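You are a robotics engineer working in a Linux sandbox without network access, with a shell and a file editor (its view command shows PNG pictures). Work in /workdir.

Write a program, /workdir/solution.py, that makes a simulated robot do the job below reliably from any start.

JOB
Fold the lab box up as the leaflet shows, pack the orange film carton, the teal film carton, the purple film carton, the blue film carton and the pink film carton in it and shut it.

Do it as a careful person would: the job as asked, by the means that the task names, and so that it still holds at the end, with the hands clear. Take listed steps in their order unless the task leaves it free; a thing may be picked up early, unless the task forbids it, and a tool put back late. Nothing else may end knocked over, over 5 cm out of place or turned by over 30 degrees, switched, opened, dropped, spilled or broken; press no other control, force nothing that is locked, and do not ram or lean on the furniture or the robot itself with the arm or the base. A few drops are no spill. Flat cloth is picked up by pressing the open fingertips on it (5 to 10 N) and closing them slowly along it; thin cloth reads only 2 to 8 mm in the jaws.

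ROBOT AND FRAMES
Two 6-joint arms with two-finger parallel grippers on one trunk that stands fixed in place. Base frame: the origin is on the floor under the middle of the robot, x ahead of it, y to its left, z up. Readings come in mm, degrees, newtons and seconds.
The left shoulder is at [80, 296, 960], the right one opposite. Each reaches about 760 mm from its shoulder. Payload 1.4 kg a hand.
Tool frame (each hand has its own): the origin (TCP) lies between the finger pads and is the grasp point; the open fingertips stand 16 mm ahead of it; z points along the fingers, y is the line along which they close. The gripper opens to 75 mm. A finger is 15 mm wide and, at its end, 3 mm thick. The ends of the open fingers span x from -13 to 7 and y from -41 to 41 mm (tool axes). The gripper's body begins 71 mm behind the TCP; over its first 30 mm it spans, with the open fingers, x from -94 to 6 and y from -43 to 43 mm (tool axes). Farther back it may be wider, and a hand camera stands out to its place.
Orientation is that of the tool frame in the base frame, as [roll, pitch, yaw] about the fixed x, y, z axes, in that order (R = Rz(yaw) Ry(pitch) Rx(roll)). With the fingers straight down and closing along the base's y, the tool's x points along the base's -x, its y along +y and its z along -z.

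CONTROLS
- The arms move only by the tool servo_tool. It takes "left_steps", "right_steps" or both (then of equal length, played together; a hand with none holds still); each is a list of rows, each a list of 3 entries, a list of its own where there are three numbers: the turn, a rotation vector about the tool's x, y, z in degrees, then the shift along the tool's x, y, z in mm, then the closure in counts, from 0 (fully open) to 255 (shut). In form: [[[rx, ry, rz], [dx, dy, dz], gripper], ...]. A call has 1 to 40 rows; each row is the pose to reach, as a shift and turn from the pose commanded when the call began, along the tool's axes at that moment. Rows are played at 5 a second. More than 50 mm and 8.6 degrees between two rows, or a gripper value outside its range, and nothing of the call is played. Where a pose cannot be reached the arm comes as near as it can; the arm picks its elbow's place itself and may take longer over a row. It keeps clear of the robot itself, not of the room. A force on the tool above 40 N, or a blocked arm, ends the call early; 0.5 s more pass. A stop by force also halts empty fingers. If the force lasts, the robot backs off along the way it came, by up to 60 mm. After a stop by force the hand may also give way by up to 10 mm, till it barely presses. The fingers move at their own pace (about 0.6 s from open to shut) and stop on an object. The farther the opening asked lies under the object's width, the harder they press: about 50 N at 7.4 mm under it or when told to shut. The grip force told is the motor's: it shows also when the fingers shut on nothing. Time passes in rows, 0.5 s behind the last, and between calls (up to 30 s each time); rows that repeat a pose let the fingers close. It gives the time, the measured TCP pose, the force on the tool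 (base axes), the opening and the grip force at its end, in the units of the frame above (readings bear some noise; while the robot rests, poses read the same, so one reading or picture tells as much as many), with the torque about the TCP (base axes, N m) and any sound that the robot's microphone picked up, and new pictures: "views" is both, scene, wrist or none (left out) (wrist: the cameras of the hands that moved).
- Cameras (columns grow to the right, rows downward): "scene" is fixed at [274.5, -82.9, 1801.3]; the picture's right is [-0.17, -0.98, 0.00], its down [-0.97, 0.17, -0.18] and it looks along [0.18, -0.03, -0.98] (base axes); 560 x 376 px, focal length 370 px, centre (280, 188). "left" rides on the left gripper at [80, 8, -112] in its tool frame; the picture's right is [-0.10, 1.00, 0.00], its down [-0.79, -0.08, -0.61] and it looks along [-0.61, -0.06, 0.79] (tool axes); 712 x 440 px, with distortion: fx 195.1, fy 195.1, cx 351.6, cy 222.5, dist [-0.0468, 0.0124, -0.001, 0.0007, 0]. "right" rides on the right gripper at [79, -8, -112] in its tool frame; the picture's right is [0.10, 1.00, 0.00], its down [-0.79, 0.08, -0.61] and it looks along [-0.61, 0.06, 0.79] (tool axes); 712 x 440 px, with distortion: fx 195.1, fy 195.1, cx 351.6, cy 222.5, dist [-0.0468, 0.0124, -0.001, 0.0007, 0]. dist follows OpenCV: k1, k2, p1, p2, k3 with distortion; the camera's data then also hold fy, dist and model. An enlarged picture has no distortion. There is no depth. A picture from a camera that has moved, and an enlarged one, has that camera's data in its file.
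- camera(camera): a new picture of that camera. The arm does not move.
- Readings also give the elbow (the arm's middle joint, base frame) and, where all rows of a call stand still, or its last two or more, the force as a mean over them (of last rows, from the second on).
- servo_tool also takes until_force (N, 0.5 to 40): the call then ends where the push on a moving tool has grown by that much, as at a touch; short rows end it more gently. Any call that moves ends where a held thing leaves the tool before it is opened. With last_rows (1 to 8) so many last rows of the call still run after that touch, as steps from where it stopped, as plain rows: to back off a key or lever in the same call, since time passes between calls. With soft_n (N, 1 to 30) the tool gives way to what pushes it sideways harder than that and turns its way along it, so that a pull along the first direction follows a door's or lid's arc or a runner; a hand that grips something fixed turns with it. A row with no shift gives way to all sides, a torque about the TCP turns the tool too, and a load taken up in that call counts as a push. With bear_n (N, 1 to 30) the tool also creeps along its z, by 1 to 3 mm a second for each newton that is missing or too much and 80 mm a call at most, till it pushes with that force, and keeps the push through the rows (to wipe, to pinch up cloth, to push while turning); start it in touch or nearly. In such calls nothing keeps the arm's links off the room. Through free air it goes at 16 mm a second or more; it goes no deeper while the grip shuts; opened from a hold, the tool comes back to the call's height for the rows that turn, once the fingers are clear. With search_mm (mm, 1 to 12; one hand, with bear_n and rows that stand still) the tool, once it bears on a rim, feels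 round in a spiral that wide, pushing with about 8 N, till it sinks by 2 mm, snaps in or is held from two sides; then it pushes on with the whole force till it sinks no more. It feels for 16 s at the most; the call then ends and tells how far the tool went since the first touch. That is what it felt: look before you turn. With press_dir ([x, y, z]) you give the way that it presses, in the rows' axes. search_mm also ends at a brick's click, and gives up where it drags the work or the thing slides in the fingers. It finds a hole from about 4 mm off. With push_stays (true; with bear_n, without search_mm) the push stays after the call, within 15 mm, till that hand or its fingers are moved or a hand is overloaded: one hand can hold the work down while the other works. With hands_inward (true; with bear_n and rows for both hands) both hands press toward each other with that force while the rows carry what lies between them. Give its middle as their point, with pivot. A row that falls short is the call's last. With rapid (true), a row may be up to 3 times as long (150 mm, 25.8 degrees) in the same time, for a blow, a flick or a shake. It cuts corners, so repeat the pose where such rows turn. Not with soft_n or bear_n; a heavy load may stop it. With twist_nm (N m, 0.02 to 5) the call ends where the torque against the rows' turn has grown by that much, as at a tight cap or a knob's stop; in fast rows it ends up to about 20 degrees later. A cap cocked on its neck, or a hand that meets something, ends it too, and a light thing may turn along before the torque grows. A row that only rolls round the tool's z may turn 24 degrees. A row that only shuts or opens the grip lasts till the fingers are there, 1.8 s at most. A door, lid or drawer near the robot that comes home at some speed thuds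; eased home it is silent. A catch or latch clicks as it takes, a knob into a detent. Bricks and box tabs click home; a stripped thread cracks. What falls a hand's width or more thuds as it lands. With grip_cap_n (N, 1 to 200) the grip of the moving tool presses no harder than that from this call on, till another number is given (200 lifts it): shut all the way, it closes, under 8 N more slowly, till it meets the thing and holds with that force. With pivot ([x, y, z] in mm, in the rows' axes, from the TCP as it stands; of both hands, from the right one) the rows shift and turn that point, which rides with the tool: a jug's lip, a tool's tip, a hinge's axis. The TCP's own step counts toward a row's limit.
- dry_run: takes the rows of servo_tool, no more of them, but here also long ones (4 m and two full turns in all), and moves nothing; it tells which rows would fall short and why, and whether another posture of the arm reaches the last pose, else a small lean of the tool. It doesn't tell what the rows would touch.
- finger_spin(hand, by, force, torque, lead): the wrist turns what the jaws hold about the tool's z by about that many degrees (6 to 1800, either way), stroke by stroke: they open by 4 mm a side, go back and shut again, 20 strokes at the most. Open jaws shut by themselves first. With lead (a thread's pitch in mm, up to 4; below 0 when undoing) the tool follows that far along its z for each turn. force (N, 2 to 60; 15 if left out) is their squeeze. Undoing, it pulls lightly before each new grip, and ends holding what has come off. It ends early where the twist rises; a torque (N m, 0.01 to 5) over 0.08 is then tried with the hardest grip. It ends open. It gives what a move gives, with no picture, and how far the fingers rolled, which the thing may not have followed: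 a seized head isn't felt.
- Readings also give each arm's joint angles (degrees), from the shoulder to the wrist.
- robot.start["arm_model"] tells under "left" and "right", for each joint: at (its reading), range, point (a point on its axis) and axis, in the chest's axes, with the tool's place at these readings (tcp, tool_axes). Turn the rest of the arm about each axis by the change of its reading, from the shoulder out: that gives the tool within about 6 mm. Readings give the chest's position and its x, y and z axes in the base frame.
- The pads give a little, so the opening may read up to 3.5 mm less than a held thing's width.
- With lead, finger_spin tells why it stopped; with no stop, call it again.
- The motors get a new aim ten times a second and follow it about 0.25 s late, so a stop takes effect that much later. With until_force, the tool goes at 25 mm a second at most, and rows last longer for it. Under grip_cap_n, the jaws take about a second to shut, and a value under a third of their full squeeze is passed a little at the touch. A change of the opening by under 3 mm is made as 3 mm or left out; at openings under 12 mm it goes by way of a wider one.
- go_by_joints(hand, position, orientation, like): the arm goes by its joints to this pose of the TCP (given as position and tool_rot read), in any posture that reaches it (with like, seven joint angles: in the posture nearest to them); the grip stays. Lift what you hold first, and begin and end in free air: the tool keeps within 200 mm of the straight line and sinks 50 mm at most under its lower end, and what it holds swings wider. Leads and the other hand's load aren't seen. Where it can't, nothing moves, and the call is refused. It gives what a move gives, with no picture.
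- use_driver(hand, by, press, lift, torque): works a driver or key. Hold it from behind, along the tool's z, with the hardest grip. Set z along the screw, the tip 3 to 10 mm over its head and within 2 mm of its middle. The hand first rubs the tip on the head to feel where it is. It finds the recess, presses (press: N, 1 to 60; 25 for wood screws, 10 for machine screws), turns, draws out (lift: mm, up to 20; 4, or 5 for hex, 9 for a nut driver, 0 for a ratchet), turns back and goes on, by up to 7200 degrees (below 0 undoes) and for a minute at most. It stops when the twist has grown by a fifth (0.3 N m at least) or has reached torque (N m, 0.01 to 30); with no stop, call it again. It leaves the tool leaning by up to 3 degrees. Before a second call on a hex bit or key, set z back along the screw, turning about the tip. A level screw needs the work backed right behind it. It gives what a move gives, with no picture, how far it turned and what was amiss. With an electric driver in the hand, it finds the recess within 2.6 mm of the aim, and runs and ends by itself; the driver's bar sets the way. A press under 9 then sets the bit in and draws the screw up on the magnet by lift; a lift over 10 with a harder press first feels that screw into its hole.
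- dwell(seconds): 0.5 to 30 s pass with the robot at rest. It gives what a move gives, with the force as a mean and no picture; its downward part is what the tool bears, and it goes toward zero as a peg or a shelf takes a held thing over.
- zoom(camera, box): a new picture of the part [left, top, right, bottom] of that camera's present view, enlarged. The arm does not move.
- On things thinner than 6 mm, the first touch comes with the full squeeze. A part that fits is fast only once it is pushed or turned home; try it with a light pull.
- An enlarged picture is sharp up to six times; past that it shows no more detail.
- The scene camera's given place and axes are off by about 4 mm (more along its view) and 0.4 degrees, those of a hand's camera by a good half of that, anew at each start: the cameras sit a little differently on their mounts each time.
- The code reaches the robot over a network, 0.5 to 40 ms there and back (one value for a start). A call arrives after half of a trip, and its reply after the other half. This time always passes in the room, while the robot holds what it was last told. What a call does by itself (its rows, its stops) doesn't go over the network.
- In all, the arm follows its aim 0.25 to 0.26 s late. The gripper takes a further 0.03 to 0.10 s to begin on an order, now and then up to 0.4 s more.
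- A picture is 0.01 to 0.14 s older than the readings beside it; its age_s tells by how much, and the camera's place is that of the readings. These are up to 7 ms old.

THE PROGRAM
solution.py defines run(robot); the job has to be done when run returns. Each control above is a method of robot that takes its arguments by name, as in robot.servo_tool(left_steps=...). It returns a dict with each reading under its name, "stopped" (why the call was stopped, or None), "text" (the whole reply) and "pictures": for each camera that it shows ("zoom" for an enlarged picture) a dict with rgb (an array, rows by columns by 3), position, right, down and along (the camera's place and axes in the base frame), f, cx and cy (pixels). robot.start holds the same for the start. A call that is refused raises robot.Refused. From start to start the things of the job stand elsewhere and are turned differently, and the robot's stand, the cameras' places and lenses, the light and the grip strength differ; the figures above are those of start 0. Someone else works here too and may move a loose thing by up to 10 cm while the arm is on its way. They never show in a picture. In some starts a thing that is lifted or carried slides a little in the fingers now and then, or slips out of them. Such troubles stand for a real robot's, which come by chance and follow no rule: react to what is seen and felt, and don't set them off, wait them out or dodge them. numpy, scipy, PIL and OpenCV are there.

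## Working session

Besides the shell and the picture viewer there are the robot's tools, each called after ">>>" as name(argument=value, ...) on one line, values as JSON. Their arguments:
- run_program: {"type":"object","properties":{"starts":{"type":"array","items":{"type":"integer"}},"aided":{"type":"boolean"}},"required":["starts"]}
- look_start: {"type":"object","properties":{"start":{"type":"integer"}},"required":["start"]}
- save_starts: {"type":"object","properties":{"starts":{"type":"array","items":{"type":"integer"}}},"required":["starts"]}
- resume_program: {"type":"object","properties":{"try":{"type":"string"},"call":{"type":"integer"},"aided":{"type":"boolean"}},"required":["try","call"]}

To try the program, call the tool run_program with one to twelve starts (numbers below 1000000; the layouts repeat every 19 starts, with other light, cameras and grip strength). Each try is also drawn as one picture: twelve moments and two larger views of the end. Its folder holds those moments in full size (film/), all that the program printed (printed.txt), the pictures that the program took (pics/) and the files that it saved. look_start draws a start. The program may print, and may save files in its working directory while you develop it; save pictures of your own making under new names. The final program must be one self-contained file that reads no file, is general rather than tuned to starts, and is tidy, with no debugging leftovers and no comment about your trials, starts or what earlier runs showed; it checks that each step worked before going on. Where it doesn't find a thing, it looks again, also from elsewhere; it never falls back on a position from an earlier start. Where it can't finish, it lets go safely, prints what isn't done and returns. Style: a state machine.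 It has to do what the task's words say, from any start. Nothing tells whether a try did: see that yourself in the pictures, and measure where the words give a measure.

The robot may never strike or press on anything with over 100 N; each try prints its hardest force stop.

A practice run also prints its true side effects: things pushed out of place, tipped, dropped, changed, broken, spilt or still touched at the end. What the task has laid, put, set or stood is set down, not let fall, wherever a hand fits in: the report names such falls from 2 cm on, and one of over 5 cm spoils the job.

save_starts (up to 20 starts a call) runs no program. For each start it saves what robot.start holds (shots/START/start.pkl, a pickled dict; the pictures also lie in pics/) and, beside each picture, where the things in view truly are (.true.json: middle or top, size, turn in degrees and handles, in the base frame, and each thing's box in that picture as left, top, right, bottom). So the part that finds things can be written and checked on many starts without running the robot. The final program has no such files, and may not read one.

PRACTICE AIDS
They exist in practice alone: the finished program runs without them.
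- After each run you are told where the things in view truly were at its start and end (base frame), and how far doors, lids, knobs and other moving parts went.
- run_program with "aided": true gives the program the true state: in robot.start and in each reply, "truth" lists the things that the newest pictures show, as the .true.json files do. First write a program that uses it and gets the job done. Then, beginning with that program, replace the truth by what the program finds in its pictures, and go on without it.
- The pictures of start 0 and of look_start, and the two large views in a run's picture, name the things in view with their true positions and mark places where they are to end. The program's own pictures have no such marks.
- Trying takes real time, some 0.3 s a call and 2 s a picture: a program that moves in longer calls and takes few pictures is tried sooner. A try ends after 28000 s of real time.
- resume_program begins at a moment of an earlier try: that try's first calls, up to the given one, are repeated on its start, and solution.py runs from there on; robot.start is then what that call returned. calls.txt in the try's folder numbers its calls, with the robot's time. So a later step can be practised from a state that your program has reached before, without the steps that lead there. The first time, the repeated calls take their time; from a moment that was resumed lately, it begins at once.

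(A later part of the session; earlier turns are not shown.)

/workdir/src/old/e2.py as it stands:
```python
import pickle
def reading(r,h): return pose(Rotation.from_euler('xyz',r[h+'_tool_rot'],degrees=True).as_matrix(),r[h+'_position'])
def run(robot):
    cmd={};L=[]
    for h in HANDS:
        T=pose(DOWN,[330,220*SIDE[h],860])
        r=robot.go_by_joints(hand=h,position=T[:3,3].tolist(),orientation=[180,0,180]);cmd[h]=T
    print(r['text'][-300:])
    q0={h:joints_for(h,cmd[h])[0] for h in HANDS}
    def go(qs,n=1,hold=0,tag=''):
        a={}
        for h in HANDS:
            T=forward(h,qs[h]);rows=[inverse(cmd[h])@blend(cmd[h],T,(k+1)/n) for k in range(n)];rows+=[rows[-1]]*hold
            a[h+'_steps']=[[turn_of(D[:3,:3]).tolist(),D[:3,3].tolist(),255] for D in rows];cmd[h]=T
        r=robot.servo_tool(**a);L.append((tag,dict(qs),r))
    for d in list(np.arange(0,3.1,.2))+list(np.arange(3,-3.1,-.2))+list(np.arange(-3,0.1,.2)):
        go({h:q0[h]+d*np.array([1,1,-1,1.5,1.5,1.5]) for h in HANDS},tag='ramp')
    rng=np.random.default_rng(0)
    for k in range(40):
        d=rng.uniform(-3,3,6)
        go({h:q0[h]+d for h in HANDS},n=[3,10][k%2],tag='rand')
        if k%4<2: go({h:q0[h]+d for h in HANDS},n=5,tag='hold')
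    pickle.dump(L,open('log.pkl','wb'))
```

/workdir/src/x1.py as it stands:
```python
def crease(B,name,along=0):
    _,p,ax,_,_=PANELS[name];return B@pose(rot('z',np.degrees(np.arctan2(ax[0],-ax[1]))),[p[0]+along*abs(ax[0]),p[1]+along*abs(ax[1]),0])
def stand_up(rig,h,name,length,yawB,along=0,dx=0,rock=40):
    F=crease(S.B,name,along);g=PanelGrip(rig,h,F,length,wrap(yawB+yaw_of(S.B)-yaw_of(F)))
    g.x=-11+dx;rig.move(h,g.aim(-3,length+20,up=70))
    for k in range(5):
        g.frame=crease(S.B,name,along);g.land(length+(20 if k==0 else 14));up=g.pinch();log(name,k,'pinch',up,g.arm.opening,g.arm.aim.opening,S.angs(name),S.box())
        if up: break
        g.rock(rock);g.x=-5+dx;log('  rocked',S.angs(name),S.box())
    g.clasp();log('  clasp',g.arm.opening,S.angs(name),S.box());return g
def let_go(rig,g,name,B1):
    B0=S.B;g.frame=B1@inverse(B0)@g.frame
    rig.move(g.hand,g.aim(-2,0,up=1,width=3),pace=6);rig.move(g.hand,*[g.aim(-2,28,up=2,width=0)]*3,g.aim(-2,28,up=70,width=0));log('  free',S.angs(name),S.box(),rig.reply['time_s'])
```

```bash
cd /workdir && cat src/f_motion.py && cat src/dev0.py && cat src/dev1.py && cat mk lg
```

```text
# ---------------------------------------------------------------- moving the soft arms

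STIFFNESS = np.array([80, 80, 80, 10, 10, 10.0])          # N m per radian
STICTION = np.array([0.42, 1.05, 0.78, 0.6, 0.62, 0.6])   # degrees by which a joint trails its command
SAG = np.array([0, 0.17, 0.11, 0.03, 0, 0])
TIP = (0, 0, 16)
WIDEST = 75


class Trouble(Exception):
    """A step did not go as it should."""


class Aim:
    """Where a hand is to be: its point `at` on `place` of a frame, turned from straight down by `turn`,
    with the fingers at `opening` and that point pushing with `force`."""

    def __init__(self, frame, place, turn, opening, at=TIP, force=(0, 0, 0)):
        rotation = frame[:3, :3] @ turn @ DOWN
        self.at, self.opening = np.array(at, float), opening
        self.pose = pose(rotation, apply(frame, place) - rotation @ self.at)
        self.force = frame[:3, :3] @ np.array(force, float)

    @staticmethod
    def of(T, opening, at=TIP, force=(0, 0, 0)):
        return Aim(np.eye(4), apply(T, at), T[:3, :3] @ DOWN, opening, at, force)

    def rows_from(self, start, pace):
        way = np.linalg.norm(apply(self.pose, self.at) - apply(start.pose, self.at))
        turn = np.linalg.norm(turn_of(start.pose[:3, :3].T @ self.pose[:3, :3]))
        push = np.abs(self.force - start.force) / (1.5, 1.5, 6)
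        return int(np.ceil(max(1, way / pace, turn / min(pace / 2, 8), *push) - 0.01))

    def part_from(self, start, s):
        pivot = shift(*self.at)
        T = blend(start.pose @ pivot, self.pose @ pivot, s) @ inverse(pivot)
        return Aim.of(T, self.opening, (1 - s) * start.at + s * self.at, (1 - s) * start.force + s * self.force)


class Arm:
    def __init__(self, hand, reply):
        self.hand = hand
        self.error = np.zeros(6)     # true joint angles less the read ones
        self.heading = np.zeros(6)   # the way each joint last went
        self.read(reply)
        self.forget_command()
        self.mount = inverse(self.reading) @ Picture(reply["pictures"][hand]).place

    def read(self, reply):
        def get(name):
            return reply[f"{self.hand}_{name}"]
        self.reading = pose(Rotation.from_euler("xyz", get("tool_rot"), degrees=True).as_matrix(), get("position"))
        self.joints = np.delete(get("joint angles"), 2)
        self.opening, self.force = get("opening"), np.array(get("contact_force"))

    @property
    def pose(self):
        return forward(self.hand, self.joints + self.error)

    def forget_command(self):
        self.command = self.reading
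        self.aim = Aim.of(self.pose, self.opening)

    def commands(self, aims):
        """The poses to command so that friction, sag and load leave the hand at these aims."""
        last = self.joints
        for aim in aims:
            q = joints_for(self.hand, aim.pose)[0] - self.error
            self.heading = np.clip(self.heading + (q - last) / 0.03, -1, 1)
            T, points, axes = chain(self.hand, q)
            torque = np.cross(axes, apply(T, aim.at) - points) @ aim.force / 1000
            lead = STICTION * self.heading - SAG + np.degrees(torque / STIFFNESS)
            last = q
            yield forward(self.hand, np.clip(q + lead, JOINT_RANGE[:, 0] + 1.5, JOINT_RANGE[:, 1] - 1.5))


class Rig:
    """The robot's controls, in terms of aims."""

    def __init__(self, robot):
        self.robot, self.reply = robot, robot.start
        self.arms = {hand: Arm(hand, robot.start) for hand in HANDS}

    def call(self, control, **arguments):
        try:
            reply = getattr(self.robot, control)(**arguments)
        except self.robot.Refused as refusal:
            raise Trouble(f"{control} was refused: {refusal}")
        if "left_position" in reply:
            self.reply = reply
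            for arm in self.arms.values():
                arm.read(reply)
        return reply

    def jump(self, hand, T):
        """Go through free air by the joints; this also makes the commanded pose known."""
        angles = Rotation.from_matrix(T[:3, :3]).as_euler("xyz", degrees=True)
        reply = self.call("go_by_joints", hand=hand, position=T[:3, 3].tolist(), orientation=angles.tolist())
        self.arms[hand].forget_command()
        if reply["stopped"]:
            raise Trouble(reply["stopped"])
        self.arms[hand].command = T

    def move(self, hand, *aims, pace=25, **options):
        return self.move_together({hand: aims}, pace, **options)

    def move_together(self, paths, pace=25, **options):
        """Lead hands through equally many aims, by at most `pace` mm a row."""
        dense, last = {hand: [] for hand in paths}, {hand: self.arms[hand].aim for hand in paths}
        for aims in zip(*paths.values()):
            count = max(aim.rows_from(last[hand], pace) for hand, aim in zip(paths, aims))
            for hand, aim in zip(paths, aims):
                dense[hand] += [aim.part_from(last[hand], (k + 1) / count) for k in range(count)]
                last[hand] = aim
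        poses = {hand: [self.arms[hand].command, *self.arms[hand].commands(dense[hand])] for hand in paths}
        rows = []
        for k, aims in enumerate(zip(*dense.values())):
            steps = [inverse(p[k]) @ p[k + 1] for p in poses.values()]
            count = 1 + int(max(max(np.linalg.norm(D[:3, 3]) / 48, np.linalg.norm(turn_of(D[:3, :3])) / 8.4)
                                for D in steps))
            rows += [{hand: (blend(poses[hand][k], poses[hand][k + 1], (i + 1) / count), aim)
                      for hand, aim in zip(paths, aims)} for i in range(count)]
        for first in range(0, len(rows), 40):
            self.play(rows[first:first + 40], options)
        return self.reply

    def play(self, rows, options):
        steps = {}
        for hand in rows[0]:
            origin = inverse(self.arms[hand].command)
            steps[hand + "_steps"] = [
                [turn_of((origin @ T)[:3, :3]).tolist(), (origin @ T)[:3, 3].tolist(),
                 int(np.clip(round(255 * (1 - aim.opening / WIDEST)), 0, 255))]
                for T, aim in (row[hand] for row in rows)]
        reply = self.call("servo_tool", **steps, **options)
        short = reply["stopped"] or ("out of reach" in reply["text"] and "a pose was out of reach")
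        for hand, (T, aim) in rows[-1].items():
            self.arms[hand].command, self.arms[hand].aim = T, aim
            if short:
                self.arms[hand].forget_command()
        if short:
            raise Trouble(short)

    def wait(self, seconds):
        self.call("dwell", seconds=seconds)

    def picture(self, camera):
        return Picture(self.call("camera", camera=camera)["pictures"][camera])

import pickle, time, sys, os
from scipy.optimize import least_squares
np.set_printoptions(precision=1,suppress=True,linewidth=200)
LOG=open('log.txt','w')
def log(*a): print(*a,file=LOG,flush=True)
NAMES={'left side':'far side','right side':'near side','front wall':'front','wall top':'rim','inner wall':'inner','back wall':'back','lid flap':'flap','lid':'lid','left lid wing':'far wing','right lid wing':'near wing','left front ear':'far front ear','right front ear':'near front ear','left back ear':'far back ear','right back ear':'near back ear'}
class Spy:
    def __init__(s,robot): s.r=robot;s.start=robot.start;s.Refused=robot.Refused;s.n=0;s.ang={};s.things={};s.note(robot.start)
    def note(s,r):
        for t in r.get('truth',[]):
            s.things[t['name']]=t
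            if t['name']=='lab box': s.tb=t;s.B=pose(rot('z',t['yaw']-180),t['centre'][:2]+[740])
            if t['name'][8:] in NAMES: s.ang[NAMES[t['name'][8:]]]=t['now']
    def __getattr__(s,f):
        def call(**k):
            r=getattr(s.r,f)(**k);s.n+=1;s.note(r)
            for l in r['text'].split('\n'):
                if not l.startswith(('time','left_','right_','chest','left joints','right joints')) and f not in('camera','zoom','dry_run'): log('TEXT',s.n,l[:200])
            return r
        return call
    def state(s): return (s.tb['centre'],s.tb['yaw'],s.tb['tilt'],{k:v for k,v in s.ang.items() if abs(v)>.9})
    def peek(s,at,w=47):
        if 'scene' not in vars(s): s.scene=Picture(s.camera(camera='scene')['pictures']['scene'])
        u=s.scene.project(apply(inverse(s.scene.place)@s.B,at))
        return s.zoom(camera='scene',box=[int(max(0,u[0]-w)),int(max(0,u[1]-w/1.3)),int(min(560,u[0]+w)),int(min(376,u[1]+w/1.3))])
    def angs(s,*names):
        seen=set()
        for n in names:
            if n not in seen: seen|={NAMES.get(t['name'][8:]) for t in s.peek(apply(panel_poses(s.ang)[n],[*np.mean(PANELS[n][3],0),0]))['truth']}
        return [s.ang.get(n) if n in seen else None for n in names]
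    def box(s): return (*s.tb['centre'],round(wrap(s.tb['yaw']-180)),s.tb['tilt'])
def save(rig,extra=None):
    s=rig.robot;pickle.dump(({h:{**vars(a),'aim':vars(a.aim)} for h,a in rig.arms.items()},s.ang,s.things,extra),open('/workdir/view/st_%s_%d.pkl'%(os.getcwd().split('/')[-1],s.n),'wb'));log('SAVED',s.n)
def resume(robot,name):
    global S
    S=Spy(robot);S.n=int(name.split('_')[-1]);rig=Rig.__new__(Rig);rig.robot=S;rig.arms={}
    A,S.ang,S.things,rig.extra=pickle.load(open('/workdir/view/st_%s.pkl'%name,'rb'));S.note({'truth':S.things.values()})
    for h,v in A.items():
        a=rig.arms[h]=Arm.__new__(Arm);vars(a).update(v);a.aim=Aim.__new__(Aim);vars(a.aim).update(v['aim'])
    old={h:a.reading for h,a in rig.arms.items()};rig.wait(.5);S.peek((0,0,0))
    assert all(np.abs(old[h]-a.reading).max()<6 for h,a in rig.arms.items()),'wrong call'
    return rig
def tipB(rig,h,at=TIP): return apply(inverse(S.B)@rig.arms[h].pose,at)
def card_score(p):
    im=p.rgb;return (im[...,0]-im[...,2])/(im.sum(-1)+30)
def unhid(u): return ~((u[:,1]>190)&(abs(u[:,0]-350)<60+(u[:,1]-190)))
BP,BN=blank_edges()
def fit_blank(p,C,ranges=(30,20,12,6,3,3),keep=None):
    im=p.rgb;ch=card_score(p);fine=im[...,0]-im[...,2]*.8;P,N=(BP,BN) if keep is None else (BP[keep(BP)],BN[keep(BP)])
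    for rng in ranges:
        X=P.copy();X[:,2]=np.where(((C[:3,3]-P)*N).sum(1)>0,0,3)
        I=inverse(C);Xc=apply(I,X);u=p.project(Xc);t=unit(p.project(apply(I,X+np.cross(N,[0,0,.5])))-u+1e-9);n=np.c_[-t[:,1],t[:,0]];n*=np.sign(((p.project(apply(I,X+.5*N))-u)*n).sum(1))[:,None]
        ok=(Xc[:,2]>20)&p.holds(u)&unhid(u)
        s=np.arange(-rng-2,rng+2.1,.5);v=sample(ch if rng>4 else fine,u[:,None]+s[None,:,None]*n[:,None])
        g=v[:,:-4]-v[:,4:];k=np.clip(g.argmax(1),1,g.shape[1]-2);i=np.arange(len(k));a,b,c=g[i,k-1],g[i,k],g[i,k+1]
        d=s[2:-2][k]+.5*np.clip(.5*(a-c)/(a-2*b+c-1e-9),-1,1);ok&=b>(0.03 if rng>4 else 8)
        tg=u+d[:,None]*n
        f=lambda x:((p.project(apply(inverse(C@pose(turned(x[:3]),x[3:])),X[ok]))-tg[ok])*n[ok]).sum(1)
        o=least_squares(f,np.zeros(6),loss='cauchy',f_scale=max(.4,rng/8),max_nfev=8);C=C@pose(turned(o.x[:3]),o.x[3:])
    return C,ok.sum(),np.median(abs(o.fun))
def setup(robot):
    global S
    S=Spy(robot);rig=Rig(S)
    for h in HANDS: rig.jump(h,pose(DOWN,[300,300*SIDE[h],980]))
    S.peek((0,0,0))
    for h in HANDS:
        a=rig.arms[h];D=[];Ts=[S.B@pose(DOWN,[-20,0,80]),S.B@pose(DOWN,[-20,60*SIDE[h],180]),S.B@pose(rot('z',-70*SIDE[h])@DOWN,[60,60*SIDE[h],80])]
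        for k,T in enumerate(Ts):
            rig.move(h,Aim.of(T,75))
            if k==0: a.mount=mount_from_fingertips(Picture(rig.call('zoom',camera=h,box=[275,155,430,250])['pictures']['zoom']),a.mount,75)
            C,n,e=fit_blank(rig.picture(h),inverse(S.B)@a.pose@a.mount);D.append((a.joints,S.B@C@inverse(a.mount)))
        def res(x): return np.r_[np.concatenate([np.r_[forward(h,q+x)[:3,3]-U[:3,3],3*turn_of(forward(h,q+x)[:3,:3]@U[:3,:3].T)] for q,U in D]),x/3]
        o=least_squares(res,np.zeros(6));a.error=o.x;log('calib',h,o.x,o.fun.std());a.aim=Aim.of(a.pose,75)
        rig.move(h,Aim.of(pose(DOWN,[320,300*SIDE[h],920]),75))
    return rig
_S=pickle.load(open('/workdir/view/col.pkl','rb'))[0];_S[1]=(0,-44,0,-110,27);_S[:,4]=np.maximum(_S[:,4],2)
_I=_S[:,0].astype(int);_d=np.flatnonzero(_I==1);_J=np.r_[_I,_I[_d]+1];_X=_S[np.r_[np.arange(len(_I)),_d],1:]
def spheres(h,T,o):
    q=joints_for(h,T)[0];_,P,X=chain(h,q);s=SIDE[h]
    F=[T@np.diag([1,s,1,1.])]+[T@shift(0,k*o/2,0)@np.diag([1,k,1,1.]) for k in(1,-1)]
    z=T[:3,2];x=X[4]*-s;F.append(pose(np.c_[x,np.cross(z,x),z],P[4]))
    z=unit(P[4]-P[3]);F.append(pose(np.c_[x,np.cross(z,x),z],P[4]))
    z=unit(P[3]-P[2]);y=X[3];F.append(pose(np.c_[np.cross(y,z),y,z],P[3]));F=np.array(F)[_J]
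    return np.einsum('kij,kj->ki',F[:,:3,:3],_X[:,:3])+F[:,:3,3]
def gap(a,b): return (np.linalg.norm(a[...,:,None,:]-b[...,None,:,:],axis=-1)-_X[:,3][:,None]-_X[:,3]).min()
def bodygap(a):
    k=_J<5;a=a[k];r=_X[k,3]
    return min((np.hypot(np.maximum(a[:,0]-163,0),np.maximum(abs(a[:,2]-841)-21,0))-r).min(),(np.hypot(a[:,0]-60,abs(a[:,1])-300)-60-r)[_J[k]<3].min())
def loaded(h,T,F,at=(0,0,16)):
    q=joints_for(h,T)[0];U,pts,axs=chain(h,q);return forward(h,q+np.degrees(np.cross(axs,apply(U,at)-pts)@np.array(F)/1000/STIFF))
def lowgap(a): return (a[:,2]-_X[:,3]-740)[(_J==0)|(_J>2)].min()

def check(B,L,R):
    """L,R: lists of (T in box frame, opening, force in box frame)"""
    out=[];S={}
    for h,P in zip(HANDS,(L,R)):
        Ts=[(U,o) for T,o,F in P for U in (B@T,loaded(h,B@T,B[:3,:3]@np.array(F,float)))]
        S[h]=np.array([spheres(h,U,o) for U,o in Ts])
        out+=[h[0],round(min(joints_for(h,U)[1] for U,o in Ts)),round(min(bodygap(a) for a in S[h])),round(min(lowgap(a) for a in S[h][::2]))]
    return out+['gap',round(gap(S['left'][:,None],S['right'][None]))]
#!/bin/bash
cd /workdir; cat src/[a-z]_*.py src/dev0.py src/dev1.py src/$1.py > solution.py
#!/bin/bash
cd /workdir; n=$(ls runs | tail -1 | cut -c1-3); for d in runs/${1:-$n}_*; do echo "== $d"; cat $d/log.txt; done
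```

```bash
cd /workdir && sed -i 's/a\.F)/a.force)/' src/e2.py && ./mk e2 && cat src/a_geom.py src/b_model.py src/c_picture.py src/d_tips.py
```

```text
import numpy as np
import cv2
from scipy.spatial.transform import Rotation

HANDS = ("left", "right")
SIDE = {"left": 1, "right": -1}


# ---------------------------------------------------------------- poses and arm kinematics

def rot(axis, degrees):
    c, s = np.cos(np.radians(degrees)), np.sin(np.radians(degrees))
    return np.array({"x": [[1, 0, 0], [0, c, -s], [0, s, c]],
                     "y": [[c, 0, s], [0, 1, 0], [-s, 0, c]],
                     "z": [[c, -s, 0], [s, c, 0], [0, 0, 1]]}[axis], float)


def pose(rotation=np.eye(3), position=(0, 0, 0)):
    T = np.eye(4)
    T[:3, :3], T[:3, 3] = rotation, position
    return T


def shift(x, y, z):
    return pose(position=(x, y, z))


def inverse(T):
    return pose(T[:3, :3].T, -T[:3, :3].T @ T[:3, 3])


def apply(T, points):
    return np.asarray(points, float) @ T[:3, :3].T + T[:3, 3]


def turn_of(rotation):
    """Rotation vector in degrees."""
    return Rotation.from_matrix(rotation).as_rotvec(degrees=True)


def turned(vector):
    return cv2.Rodrigues(np.radians(np.asarray(vector, float)))[0]


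def blend(A, B, s):
    rotation = A[:3, :3] @ turned(s * turn_of(A[:3, :3].T @ B[:3, :3]))
    return pose(rotation, (1 - s) * A[:3, 3] + s * B[:3, 3])


def unit(v):
    v = np.asarray(v, float)
    return v / np.linalg.norm(v, axis=-1, keepdims=True)


def wrap(degrees, period=360):
    return (degrees + period / 2) % period - period / 2


def yaw_of(T):
    return np.degrees(np.arctan2(T[1, 0], T[0, 0]))


DOWN = np.diag([-1.0, 1.0, -1.0])
SHOULDER, UPPER_ARM, FOREARM, ELBOW_SET, WRIST, HAND, FINGER_SET = 20, 264, 245, 60, 74.2, 166.1, 44
JOINT_RANGE = np.array([[-148, 173], [-88, 118], [2, 175], [-88, 88], [2, 178], [-118, 118]], float)


def arm_base(hand):
    return np.array([60.0, 300.0 * SIDE[hand], 960.0])


def chain(hand, q):
    """The tool's pose, and a point and the axis of each joint."""
    s = SIDE[hand]
    links = [("z", -s, q[0], (SHOULDER, 0, 0)), ("y", 1, q[1], (0, 0, UPPER_ARM)),
             ("y", 1, q[2], (-ELBOW_SET, 0, FOREARM)), ("y", 1, q[3], (0, 0, WRIST)),
             ("x", -s, q[4] - 90, (0, 0, 0)), ("z", -s, q[5], (FINGER_SET, 0, HAND))]
    R, p, points, axes = np.eye(3), arm_base(hand), [], []
    for axis, sign, angle, link in links:
        points.append(p)
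        axes.append(sign * R[:, "xyz".index(axis)])
        R = R @ rot(axis, sign * angle)
        p = p + R @ link
    return pose(R, p), np.array(points), np.array(axes)


def forward(hand, q):
    return chain(hand, q)[0]


def jacobian(hand, q):
    """Tool shift (mm) and turn (degrees) for each degree of each joint."""
    T, points, axes = chain(hand, q)
    return np.vstack([np.radians(np.cross(axes, T[:3, 3] - points)).T, axes.T])


def joints_for(hand, T):
    """Joint angles for a tool pose, and the margin in degrees to the nearest limit."""
    s = SIDE[hand]
    wrist = apply(T, (-FINGER_SET, 0, -HAND)) - arm_base(hand)
    heading = np.degrees(np.arctan2(wrist[1], wrist[0]))
    M = rot("z", -heading) @ T[:3, :3]
    pitch = np.arctan2(M[0, 2], M[2, 2])
    lean = np.degrees(-np.arcsin(np.clip(M[1, 2], -1, 1)))
    roll = np.degrees(np.arctan2(M[1, 0], M[1, 1]))
    out = np.hypot(wrist[0], wrist[1]) - SHOULDER - WRIST * np.sin(pitch)
    up = wrist[2] - WRIST * np.cos(pitch)
    fore = np.hypot(FOREARM, ELBOW_SET)
    cosine = (out ** 2 + up ** 2 - UPPER_ARM ** 2 - fore ** 2) / (2 * UPPER_ARM * fore)
    bend = np.arccos(np.clip(cosine, -1, 1))
    q2 = np.arctan2(out, up) - np.arctan2(fore * np.sin(bend), UPPER_ARM + fore * np.cos(bend))
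    q3 = bend + np.arctan2(ELBOW_SET, FOREARM)
    q = np.array([-s * heading, np.degrees(q2), np.degrees(q3), wrap(np.degrees(pitch - q2 - q3)),
                  90 - s * lean, -s * roll])
    stretch = np.degrees(bend) - 12 - 200 * max(cosine - 1, 0)
    return q, min((q - JOINT_RANGE[:, 0]).min(), (JOINT_RANGE[:, 1] - q).min(), stretch)


# ---------------------------------------------------------------- the box
# Box frame: origin on the table under the middle of the floor panel, y towards the front wall,
# z up. "far" is the +x side, "near" the -x side. Outlines are those of the flat blank.

CARD = 3.0
HALF_X, HALF_Y, WALL = 81.5, 76.5, 48.0
EAR_Y = 73.2


def mirrored(points):
    return [(-x, y) for x, y in points[::-1]]


def symmetric(points):
    return points + mirrored(points)


def build_panels():
    """name: (parent, point on the crease, crease direction, outline, indices of its cut edges)"""
    inner = [(78, 131.6), (75.3, 176.8), (62.7, 176.8), (59.6, 179.8), (29.4, 179.8), (26.7, 176.8)]
    panels = {
        "floor": (None, (0, 0), (1, 0), symmetric([(81.5, -76.5), (81.5, 76.5)]), ()),
        "front": ("floor", (0, 76.5), (1, 0), symmetric([(82.7, 76.5), (82.7, 124.6)]), (0, 2)),
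        "rim": ("front", (0, 124.6), (1, 0), symmetric([(78.3, 124.6), (78, 131.6)]), (0, 2)),
        "inner": ("rim", (0, 131.6), (1, 0), symmetric(inner), range(11)),
        "back": ("floor", (0, -76.5), (-1, 0), symmetric([(81.3, -124.3), (81.3, -76.5)]), (0, 2)),
        "lid": ("back", (0, -124.3), (-1, 0), symmetric([(77.3, -267.6), (77.3, -124.3)]), ()),
        "flap": ("lid", (0, -267.6), (-1, 0), symmetric([(59.8, -306.7), (71.6, -267.6)]), (0, 1, 2)),
    }
    side = [(81.5, -73.2), (129.2, -73.2), (129.2, 73.2), (81.5, 73.2)]
    front_ear = [(85, 73.2), (127.1, 73.2), (127.1, 113), (117, 132.5), (85, 132.5)]
    back_ear = [(85, -128.1), (117, -128.1), (127.1, -108.6), (127.1, -73.2), (85, -73.2)]
    wing = [(77.3, -260.3), (116.4, -244.5), (116.4, -174.8), (108.7, -159), (101, -147),
            (91.2, -136.7), (85, -132.5), (77.3, -131)]
    for name, s in (("far", 1), ("near", -1)):
        for part, parent, point, axis, outline, cut in (
                ("side", "floor", (s * 81.5, 0), (0, -s), side, (1,)),
                ("front ear", name + " side", (0, 73.2), (1, 0), front_ear, (1, 2, 3, 4)),
                ("back ear", name + " side", (0, -73.2), (-1, 0), back_ear, (0, 1, 2, 4)),
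                ("wing", "lid", (s * 77.3, 0), (0, -s), wing, range(7))):
            if s < 0:
                outline, cut = mirrored(outline), [(-2 - i) % len(outline) for i in cut]
            panels[f"{name} {part}"] = (parent, point, axis, outline, cut)
    return panels


PANELS = build_panels()
SLOTS = [[(x, 67.5), (x, 72.2), (x + 36.5, 72.2), (x + 36.5, 67.5)] for x in (-63, 26.5)]


def panel_poses(angles):
    """For each panel, the map from the flat blank to the box folded by these crease angles."""
    poses = {None: np.eye(4)}
    for name, (parent, point, axis, _, _) in PANELS.items():
        R, p = turned(np.array([*axis, 0]) * angles.get(name, 0.0)), np.array([*point, CARD / 2])
        poses[name] = poses[parent] @ pose(R, p - R @ p)
    return poses


def edge_samples(outline, edges, spacing):
    """Points along edges of an anticlockwise outline, with outward normals."""
    points, normals = [], []
    for i in edges:
        a, b = np.array(outline[i], float), np.array(outline[(i + 1) % len(outline)], float)
        count = int(np.linalg.norm(b - a) / spacing - 0.5)
        for k in range(count):
            points.append([*(a + (b - a) * (k + 1) / (count + 1)), 0])
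            normals.append(unit([b[1] - a[1], a[0] - b[0], 0]))
    return np.reshape(points, (-1, 3)), np.reshape(normals, (-1, 3))


def inside(outline, points):
    """Which points lie in the convex hull of an outline."""
    hull = cv2.convexHull(np.float32(outline))[:, 0]
    along, to = np.roll(hull, -1, 0) - hull, points[..., None, :2] - hull
    return (along[:, 0] * to[..., 1] - along[:, 1] * to[..., 0] > 0).all(-1)


def blank_edges():
    """Samples of the flat blank's border with the table."""
    parts = [edge_samples(p[3], p[4], 4) for p in PANELS.values()]
    points, normals = (np.vstack(x) for x in zip(*parts))
    free = ~np.any([inside(p[3], points + 6 * normals) for p in PANELS.values()], axis=0)
    parts = [(points[free], normals[free])] + [edge_samples(s, (0, 2), 4) for s in SLOTS]
    return tuple(np.vstack(x) for x in zip(*parts))


# ---------------------------------------------------------------- pictures

class Picture:
    """A picture with its lens. `place` is the camera's pose as the robot reports it."""

    def __init__(self, data):
        self.rgb = np.asarray(data["rgb"], np.float32)
        self.height, self.width = self.rgb.shape[:2]
        self.focal = np.array([data["f"], data.get("fy") or data["f"]], float)
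        self.centre = np.array([data["cx"], data["cy"]], float) - 0.5
        self.lens = np.zeros(5) if data.get("dist") is None else np.array(data["dist"], float)
        axes = np.column_stack([data["right"], data["down"], data["along"]])
        self.place = pose(Rotation.from_matrix(axes).as_matrix(), data["position"])

    def project(self, points):
        """Pixels of points given in the camera's frame."""
        depth = np.maximum(points[..., 2], 1.0)
        x, y = points[..., 0] / depth, points[..., 1] / depth
        k1, k2, p1, p2, k3 = self.lens
        r = np.minimum(x * x + y * y, 9)
        gain = 1 + r * (k1 + r * (k2 + r * k3))
        bent = np.stack([x * gain + 2 * p1 * x * y + p2 * (r + 2 * x * x),
                         y * gain + p1 * (r + 2 * y * y) + 2 * p2 * x * y], -1)
        return np.clip(bent * self.focal + self.centre, -9999, 9999)

    def rays(self, pixels):
        matrix = np.array([[self.focal[0], 0, self.centre[0]], [0, self.focal[1], self.centre[1]], [0, 0, 1]])
        flat = cv2.undistortPoints(np.asarray(pixels, float).reshape(-1, 1, 2), matrix, self.lens)[:, 0]
        return unit(np.column_stack([flat, np.ones(len(flat))]))

    def holds(self, pixels, border=3):
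        return ((pixels > border) & (pixels < np.array([self.width, self.height]) - 1 - border)).all(-1)


def sample(image, pixels):
    flat = np.asarray(pixels, np.float32).reshape(-1, 2)
    padded = np.resize(flat, (-(-len(flat) // 256), 256, 2))
    values = cv2.remap(image, padded, None, cv2.INTER_LINEAR, borderMode=cv2.BORDER_REPLICATE)
    return values.reshape(-1, *image.shape[2:])[:len(flat)].reshape(*np.shape(pixels)[:-1], *image.shape[2:])


FINGERTIP = np.array([7.0, 0.0, 13.6])   # the corner of the shut fingers that the hand camera sees
TIP_THICKNESS = 3.1


def mount_from_fingertips(picture, mount, opening):
    """Correct a hand camera's place on its tool from an enlarged view of the fingertips over card."""
    eye = mount[:3, 3]
    look = unit((FINGERTIP - eye) * (1, 0, 1))
    up = np.array([look[2], 0, -look[0]])
    step = 0.1
    heights, tips = np.arange(14, -16, -step), []
    warmth = cv2.GaussianBlur(picture.rgb[..., 0] - 0.7 * picture.rgb[..., 2], (0, 0), 1)
    for s in (-1, 1):
        across = s * (opening / 2 + np.arange(-12, 16, step))
        grid = FINGERTIP + heights[:, None, None] * up + across[None, :, None] * np.array([0, 1, 0])
        patch = sample(warmth, picture.project(apply(inverse(mount), grid)))
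        dark = np.percentile(patch, 2)
        card = cv2.morphologyEx(patch, cv2.MORPH_CLOSE, np.ones((1, 71)))
        finger = (patch < (dark + card) / 2) & (card > dark + 8) | (patch < dark + 6)
        count, labels, stats, _ = cv2.connectedComponentsWithStats(
            cv2.morphologyEx(finger.astype(np.uint8), cv2.MORPH_OPEN, np.ones((5, 5))))
        if count < 2:
            return None
        best = 1 + stats[1:, cv2.CC_STAT_AREA].argmax()
        top = stats[best, cv2.CC_STAT_TOP]
        rows = [np.flatnonzero(row == best) for row in labels[top + 8:top + 20]]
        if top == 0 or len(rows) < 12 or not all(10 < len(row) < 70 for row in rows):
            return None
        outer = np.mean([across[row[-1]] for row in rows])
        tips.append(FINGERTIP + heights[top] * up + (0, outer, 0))
    scale = (opening + 2 * TIP_THICKNESS) / (tips[1][1] - tips[0][1])
    return shift(*(FINGERTIP - eye - scale * (np.mean(tips, 0) - eye))) @ mount
```

>>> resume_program(try="033_start5", call=20, aided=true)

```text
start 5: the program ran to its end; ended at 183 s after 212 calls; force stops 0; side effects: none; picture: runs/035_start5/film.png
truly, at the start (base frame, mm): lab box middle [328.0, 95.0, 741.0], turned 176.0 degrees; orange film carton middle [562.0, 38.0, 754.0], turned 94.0 degrees; lab box inside top [328.0, 93.0, 743.0], turned 176.0 degrees; teal film carton middle [519.0, -58.0, 754.0], turned 64.0 degrees; purple film carton middle [525.0, 155.0, 754.0], turned 114.0 degrees; blue film carton middle [514.0, -151.0, 758.0], turned -91.0 degrees; pink film carton middle [354.0, -290.0, 758.0], turned -5.0 degrees; lab box front wall middle [336.0, 196.0, 741.0], turned to -0.0 degrees (shut 90.0, open 0.0); lab box wall top middle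 [338.0, 223.0, 741.0], turned to -0.0 degrees (shut 90.0, open 0.0); lab box inner wall middle [340.0, 250.0, 741.0], turned to 0.0 degrees (shut 90.0, open 0.0); lab box left front ear middle [441.0, 190.0, 741.0], turned to -0.0 degrees (shut 90.0, open 0.0); lab box left side middle [434.0, 87.0, 741.0], turned to -0.0 degrees (shut 90.0, open 0.0); lab box right front ear middle [230.0, 205.0, 741.0], turned to -0.0 degrees (shut 90.0, open 0.0); lab box right side middle [223.0, 103.0, 741.0], turned to -0.0 degrees (shut 90.0, open 0.0); lab box lid flap middle [307.0, -191.0, 741.0], turned to 0.0 degrees (shut 90.0, open 0.0); lab box lid middle [314.0, -101.0, 741.0], turned to 0.0 degrees (shut 90.0, open 0.0)
truly, at the end (base frame, mm): lab box middle [305.0, 85.0, 742.0], turned 174.0 degrees; orange film carton middle [562.0, 38.0, 754.0], turned 94.0 degrees; lab box inside top [305.0, 83.0, 743.0], turned 174.0 degrees; teal film carton middle [519.0, -58.0, 754.0], turned 64.0 degrees; purple film carton middle [525.0, 155.0, 754.0], turned 114.0 degrees; blue film carton middle [514.0, -151.0, 758.0], turned -91.0 degrees; pink film carton middle [354.0, -290.0, 758.0], turned -5.0 degrees; lab box left side middle [409.0, 74.0, 746.0], turned to 10.6 degrees (shut 90.0, open 0.0); lab box left back ear middle [399.0, -26.0, 746.0], turned to 0.0 degrees (shut 90.0, open 0.0); lab box left front ear middle [420.0, 176.0, 746.0], turned to -0.0 degrees (shut 90.0, open 0.0); lab box back wall middle [294.0, -15.0, 742.0], turned to 0.0 degrees (shut 90.0, open 0.0); lab box front wall middle [315.0, 185.0, 742.0], turned to 0.2 degrees (shut 90.0, open 0.0); lab box wall top middle [318.0, 212.0, 742.0], turned to -0.0 degrees (shut 90.0, open 0.0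); lab box inner wall middle [321.0, 239.0, 742.0], turned to -0.0 degrees (shut 90.0, open 0.0); lab box left lid wing middle [379.0, -123.0, 742.0], turned to 0.0 degrees (shut 90.0, open 0.0); lab box lid flap middle [275.0, -201.0, 741.0], turned to 0.0 degrees (shut 90.0, open 0.0)
truly, parts that move: lab box front wall turns from 90 (shut) to 0 (open) degrees: -0 at the start, -0 to 0.4 on the way, 0.2 at the end; lab box wall top turns from 90 (shut) to 0 (open) degrees: -0 at the start, -0 to -0 on the way, -0 at the end; lab box inner wall turns from 90 (shut) to 0 (open) degrees: 0 at the start, 0 to 0 on the way, -0 at the end; lab box left front ear turns from 90 (shut) to 0 (open) degrees: -0 at the start, -0 to -0 on the way, -0 at the end; lab box left side turns from 90 (shut) to 0 (open) degrees: -0 at the start, -0 to 25.6 on the way, 10.6 at the end; lab box right front ear turns from 90 (shut) to 0 (open) degrees: -0 at the start, -0 to -0 on the way, -0 at the end; lab box right side turns from 90 (shut) to 0 (open) degrees: -0 at the start, -0 to -0 on the way, 0 at the end; lab box lid flap turns from 90 (shut) to 0 (open) degrees: 0 at the start, 0 to 0 on the way, 0 at the end
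```

```bash
cd /workdir && ./lg
```

```text
== runs/035_start5
TRY 47.7 8 26 -3
   pinch [1.7] -0.9 49.2 7.4 [75.7 -4.6  0.6] (328.0, 95.0) [ 2.8 -0.2 24.9]
   pull [0.6] -2.8 48.8 7.5 [71.2 -2.5 -0.5] (328.0, 95.0) [ 6.6 -1.8 26. ]
   3 [7.0] 3.1 48.8 6.6 [69.4 -2.7 -0.1] (328.0, 95.0) [ 9.3 -1.5 22.3]
   8 [11.2] 7.5 48.5 3.8 [70.  -2.1 -0.6] (324.0, 96.0) [10.  -1.2 22.3]
   12 [0.1] 10.4 46.6 0.0 [70.  -1.3 -0.3] (320.0, 95.0) [ 8.7 -2.2 22.3]
   free [0.1] 3.3 68.1 0.0 [91.  -1.3 16.6] (318.0, 95.0) [-4.9  2.8  0.9]
TRY 47.7 4 26 -3
   pinch [2.6] -1.2 50.3 12.6 [73.7 -3.7  0.8] (319.0, 95.0) [ 3.  -0.2 24.1]
   pull [1.7] -2.4 50.3 12.5 [71.5 -1.7 -0.6] (319.0, 95.0) [ 1.3 -1.4 24.2]
   3 [8.7] 4.1 50.3 11.1 [70.9 -2.9  0. ] (319.0, 95.0) [ 5.7 -1.3 24.2]
   8 [13.6] 8.3 50.0 10.2 [69.1 -2.1 -0.1] (319.0, 95.0) [ 5.9 -0.7 23.1]
   12 [17.6] 11.9 50.0 9.0 [68.5 -1.4 -0.4] (319.0, 95.0) [ 7.  -0.7 22.4]
   pull 1 [18.0] 13.0 50.0 9.4 [72.2 -3.7  1.4] (319.0, 95.0) [ 2.6  0.2 19.1]
   pull -2 [17.7] 13.0 50.0 9.3 [73.5 -3.9  1. ] (319.0, 95.0) [-2.   0.7 25.6]
   pull -5 [18.3] 13.8 49.6 9.8 [75.1 -2.6  1.4] (319.0, 95.0) [ 0.1 -1.8 21.4]
   pull -8 [17.7] 13.6 50.0 9.9 [76.4 -2.3  1.5] (319.0, 95.0) [-7.9  3.2 24.5]
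   pull -11 [18.0] 14.2 50.0 9.2 [77.9 -1.7  2.6] (319.0, 95.0) [-5.7 -0.7 20.9]
   free [4.8] 0.5 67.3 0.0 [70.9  1.3 16.4] (318.0, 95.0) [-3.5  3.   0.8]
TRY 47.7 0 26 -3
   pinch [7.5] -1.1 50.3 11.8 [73.8 -4.   1.2] (319.0, 95.0) [ 4.1 -2.  23. ]
   pull [6.6] -1.7 50.3 11.4 [74.5 -4.2  0.7] (319.0, 95.0) [-1.4  1.4 25.9]
   3 [13.6] 4.3 50.0 9.7 [73.  -3.6  0.8] (319.0, 95.0) [ 2.7 -0.4 22.9]
   8 [19.1] 9.2 50.0 8.8 [71.7 -3.   0.3] (319.0, 95.0) [ 3.2 -0.7 23. ]
   12 [23.2] 12.9 49.6 8.2 [71.2 -2.5  0.4] (319.0, 95.0) [ 4.  -2.3 22.3]
   pull -3 [23.0] 13.2 49.6 8.3 [74.3 -3.9  1.6] (319.0, 95.0) [-3.8  1.  22.7]
   pull -6 [23.4] 13.8 49.6 8.6 [75.9 -2.   1.9] (319.0, 95.0) [-2.7 -0.6 20.8]
   pull -9 [23.3] 13.8 49.6 8.9 [76.5 -2.   1.6] (319.0, 95.0) [-9.2  4.3 22.9]
   free [7.9] 3.2 67.3 0.1 [83.2 -3.3 17.6] (317.0, 95.0) [-3.5  2.7  2.4]
TRY 47.7 0 16 -3
   pinch [10.7] -0.4 46.2 7.2 [78.2 -5.5  2.3] (317.0, 95.0) [ 4.6 -1.9 14.1]
   pull [10.1] -0.7 45.9 6.9 [79.2 -5.7  2.1] (317.0, 95.0) [-1.3  2.1 15.1]
   3 [9.2] 6.0 48.5 0.0 [78.6 -5.7  2.4] (317.0, 95.0) [ 3.  -1.9 13.5]
   8 [9.2] 10.6 48.5 0.1 [78.  -6.1  2.8] (317.0, 95.0) [ 3.8 -1.4 13.4]
   12 [9.2] 14.2 48.5 0.1 [77.6 -5.9  2.3] (317.0, 95.0) [ 3.7 -1.1 12.6]
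   pull -3 [9.2] 14.5 48.5 0.0 [79.  -5.8  2.9] (317.0, 95.0) [-0.1  1.   9. ]
   pull -6 [9.2] 14.7 48.8 0.1 [80.4 -4.8  3. ] (317.0, 95.0) [-0.1 -1.  10.5]
   pull -9 [9.1] 17.6 48.8 0.1 [82.  -3.5  3.6] (327.0, 90.0) [-0.3 -0.6  3.8]
   free [8.1] 3.0 68.1 0.0 [76.9  6.3 18.3] (319.0, 85.0) [-4.6  2.2  0.9]
TRY 47.7 3 10 -3
   pinch [14.3] 0.8 33.3 8.6 [90.4 -5.4  6.2] (314.0, 87.0) [ 6.5 -2.4  8.4]
   pull [8.6] -1.5 47.0 0.0 [77.1 -4.7  3.1] (311.0, 90.0) [0.6 2.  9.1]
   3 [10.8] 3.0 47.0 0.1 [77.2 -5.   3.5] (303.0, 91.0) [ 5.5 -2.1  9.1]
   8 [12.3] 7.8 47.0 0.3 [77.1 -4.7  3.1] (303.0, 91.0) [ 6.3 -1.7  9.1]
   12 [10.1] 11.6 46.6 0.0 [76.4 -5.   3.1] (303.0, 91.0) [ 4.6 -2.4  9.2]
   pull 0 [10.1] 12.1 47.0 0.0 [79.4 -2.9  2.6] (303.0, 91.0) [-1.3 -0.3 12.7]
   pull -3 [10.1] 12.5 47.4 0.5 [79.9 -2.9  3. ] (303.0, 91.0) [-1.9 -0.7  9.9]
   pull -6 [10.1] 13.3 47.4 0.8 [81.5 -2.1  3.4] (305.0, 91.0) [-5.   0.1 11.8]
   pull -9 [9.2] 18.2 47.4 0.1 [82.3 -2.8  3.5] (325.0, 84.0) [-4.4  2.2  6.2]
   free [7.3] 0.9 67.7 0.2 [79.1  1.5 18.6] (311.0, 86.0) [-3.9  2.7  0.1]
TRY 47.7 0 33 -3
   pinch [9.2] -1.6 50.0 11.5 [72.7 -2.4 -0.3] (311.0, 85.0) [ 2.6 -0.9 29.5]
   pull [8.9] -2.1 50.0 11.2 [72.5 -1.6 -3.8] (311.0, 85.0) [-1.8  0.9 30.9]
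   3 [15.7] 4.1 49.6 9.6 [72.4 -2.4 -0.6] (311.0, 86.0) [ 1.7 -1.2 30.2]
   8 [20.7] 8.6 49.6 9.0 [71.6 -2.3 -0.8] (311.0, 86.0) [ 2.8 -1.2 28.1]
   12 [25.1] 12.6 49.2 7.5 [71.1 -2.7 -0.5] (311.0, 86.0) [ 2.4 -0.8 29.4]
   pull -3 [24.7] 12.1 49.2 7.7 [71.  -1.9 -3.9] (311.0, 86.0) [-3.1  1.5 30.8]
   pull -6 [25.6] 13.7 49.2 7.2 [75.7 -1.9  0.9] (311.0, 86.0) [-3.6 -0.2 28.3]
   pull -9 [25.0] 13.1 49.2 7.9 [75.6 -1.5 -0.9] (311.0, 86.0) [-7.5  1.8 31.9]
   free [9.4] 2.9 68.1 0.1 [82.3 -1.7 15.4] (310.0, 85.0) [-4.2  2.8  1.9]
TRY 47.7 4 26 -7
   pinch [7.3] -2.8 44.0 14.1 [80.6 -4.   1.3] (313.0, 85.0) [ 2.9  0.4 21.8]
   pull [7.3] -3.5 47.7 0.2 [78.7 -2.6  0.5] (313.0, 85.0) [ 2.2  0.3 24.7]
   3 [7.3] 5.7 47.4 0.1 [75.2 -2.4  0.3] (313.0, 85.0) [ 6.9 -0.4 20.4]
   8 [7.3] 10.2 47.4 0.2 [73.8 -2.2  0.2] (313.0, 85.0) [ 8.1 -0.8 20.5]
   12 [7.3] 13.8 47.0 0.0 [73.5 -3.5 -0.5] (313.0, 85.0) [ 8.8 -1.1 19.1]
   pull 1 [7.3] 14.4 47.4 0.0 [77.1 -5.1  1.6] (313.0, 85.0) [ 1.9  2.4 17. ]
   pull -2 [7.3] 15.3 47.4 0.1 [78.6 -4.3  1.5] (313.0, 85.0) [ 2.5 -0.1 18.1]
   pull -5 [7.3] 15.4 47.7 0.0 [80.5 -4.9  2.2] (313.0, 85.0) [-2.4  2.1 15.5]
   pull -8 [7.3] 15.6 48.1 0.1 [81.5 -3.7  2.3] (313.0, 85.0) [-5.5  3.2 14.8]
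   pull -11 [7.3] 15.9 48.5 0.7 [82.7 -3.   2.4] (313.0, 85.0) [-7.7  3.1 16.1]
   free [7.9] 3.0 67.3 0.0 [83.8 -2.7 19.1] (307.0, 85.0) [-3.9  2.9  1.2]
TRY 53 4 26 -3
   pinch [10.2] -0.6 51.4 11.3 [72.2 -3.8  1.1] (307.0, 85.0) [ 3.8 -0.8 22.2]
   pull [9.2] -1.9 51.4 11.7 [69.6 -2.5 -0.5] (307.0, 85.0) [ 1.6 -0.3 25.2]
   3 [16.2] 4.2 51.4 9.6 [69.1 -2.5  0.5] (307.0, 85.0) [ 6.8 -0.3 21.8]
   8 [10.6] 9.2 53.3 0.1 [67.3 -1.9  0.1] (307.0, 85.0) [ 6.1 -0.6 22.6]
   12 [10.6] 13.1 53.3 0.1 [66.8 -1.9  0.3] (307.0, 85.0) [ 6.2 -0.3 21.5]
   pull 1 [10.6] 13.1 53.3 0.0 [69.5 -2.6  0.2] (307.0, 85.0) [ 0.   1.  24.7]
   pull -2 [10.6] 14.3 53.6 0.1 [71.4 -4.2  1.6] (307.0, 85.0) [ 1.8 -0.3 20.8]
   pull -5 [10.6] 14.5 53.6 0.0 [73.2 -3.4  2. ] (307.0, 85.0) [-3.1  2.3 18. ]
   pull -8 [10.6] 14.7 54.0 0.3 [75.  -2.3  2.2] (307.0, 85.0) [-7.   4.3 17.5]
   pull -11 [10.6] 14.9 54.0 1.8 [75.8 -1.3  2. ] (307.0, 85.0) [-6.5  0.6 20.5]
   free [10.6] 3.0 73.3 0.1 [77.3 -2.7 16.9] (305.0, 85.0) [-4.5  2.2  0.9]
```

```bash
cd /workdir && cat src/e1.py && cat src/old/e15.py && cat tools/env.py && python3 -c "
import pickle
L=pickle.load(open('view/layouts.pkl','rb'));print(type(L));print(L[0] if not isinstance(L,dict) else list(L.items())[0])" | cut -c1-1500
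```

```text
exec(open('/workdir/src/x1.py').read())
def run(robot):
    rig=setup(robot);save(rig);W=shift(348,50,740)
    g=stand_up(rig,'left','far side',47.7,-90,dx=-2.5);g.bend(48,10);log('  bent',S.angs('far side'),S.box());let_go(rig,g,'far side',W);save(rig)
    g=stand_up(rig,'left','near side',47.7,-90,rock=32)
    g.frame=pose(rot('z',8),[325,60,740])@inverse(S.B)@g.frame;g.bend(46,10);log('  bent',S.angs('near side'),S.box());let_go(rig,g,'near side',W);S.peek((0,0,0),90);save(rig)
def run(robot):
    b=resume(robot,'029_120');B=b.B
    h='left';a=b.a[h];R=rot('x',-25);at=(7,0,16);a.at=at
    b.go(h,B@tool(R,[135,20,90],at),o=0)
    press(b,'right',rot('x',25)@rot('z',90),(-15,-62),F=22,o=70);b.snap();save(b);B=b.B
    b.go(h,B@tool(R,[135,20,28],at))
    def pt(t,r=38):
        t=np.radians(t);return B@tool(R,[79+r*np.cos(t)+1.5*np.sin(t),20,1.5+r*np.sin(t)-1.5*np.cos(t)],at)
    t0=50
    for top in (110,120,130,140,150,160,170):
        b.play({h:[(pt(t),0,B[:3,:3]@np.array([-np.sin(np.radians(t)),0,np.cos(np.radians(t))])*4*np.clip((t-top+50)/50,0,1)) for t in [*np.arange(t0,top+1,5),top,top]]})
        log('push',top,angs(b,'far side'),tipB(b,h,at),a.F,b.tb['centre'],b.tb['yaw'],b.tb['tilt'])
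        b.go(h,*[pt(t) for t in np.arange(top,t0-1,-5)]);log('  released',angs(b,'far side'));b.call('dwell',seconds=10);log('  10 s',angs(b,'far side'))
        if b.ang['far side']>86: break
    b.call('dwell',seconds=30);log('  40 s',angs(b,'far side'))
    b.go(h,shift(0,0,70)@a.goal);b.snap();save(b)
import os,glob;os.chdir('/tmp')
for f in sorted(glob.glob('/workdir/src/[a-z]_*.py'))+['/workdir/src/dev0.py','/workdir/src/dev1.py']: exec(open(f).read())
os.chdir('/workdir')
<class 'dict'>
(0, {'lab box': ([394.0, 88.0, 741.0], 159.0, [163.0, 153.0, 3.0]), 'orange film carton': ([564.0, 309.0, 754.0], -103.0, [75.0, 28.0, 28.0]), 'teal film carton': ([630.0, 189.0, 754.0], -91.0, [75.0, 28.0, 28.0]), 'purple film carton': ([604.0, 58.0, 754.0], 5.0, [75.0, 28.0, 28.0]), 'blue film carton': ([562.0, -58.0, 758.0], 20.0, [58.0, 37.0, 37.0]), 'pink film carton': ([727.0, -179.0, 758.0], 44.0, [58.0, 37.0, 37.0])})
```

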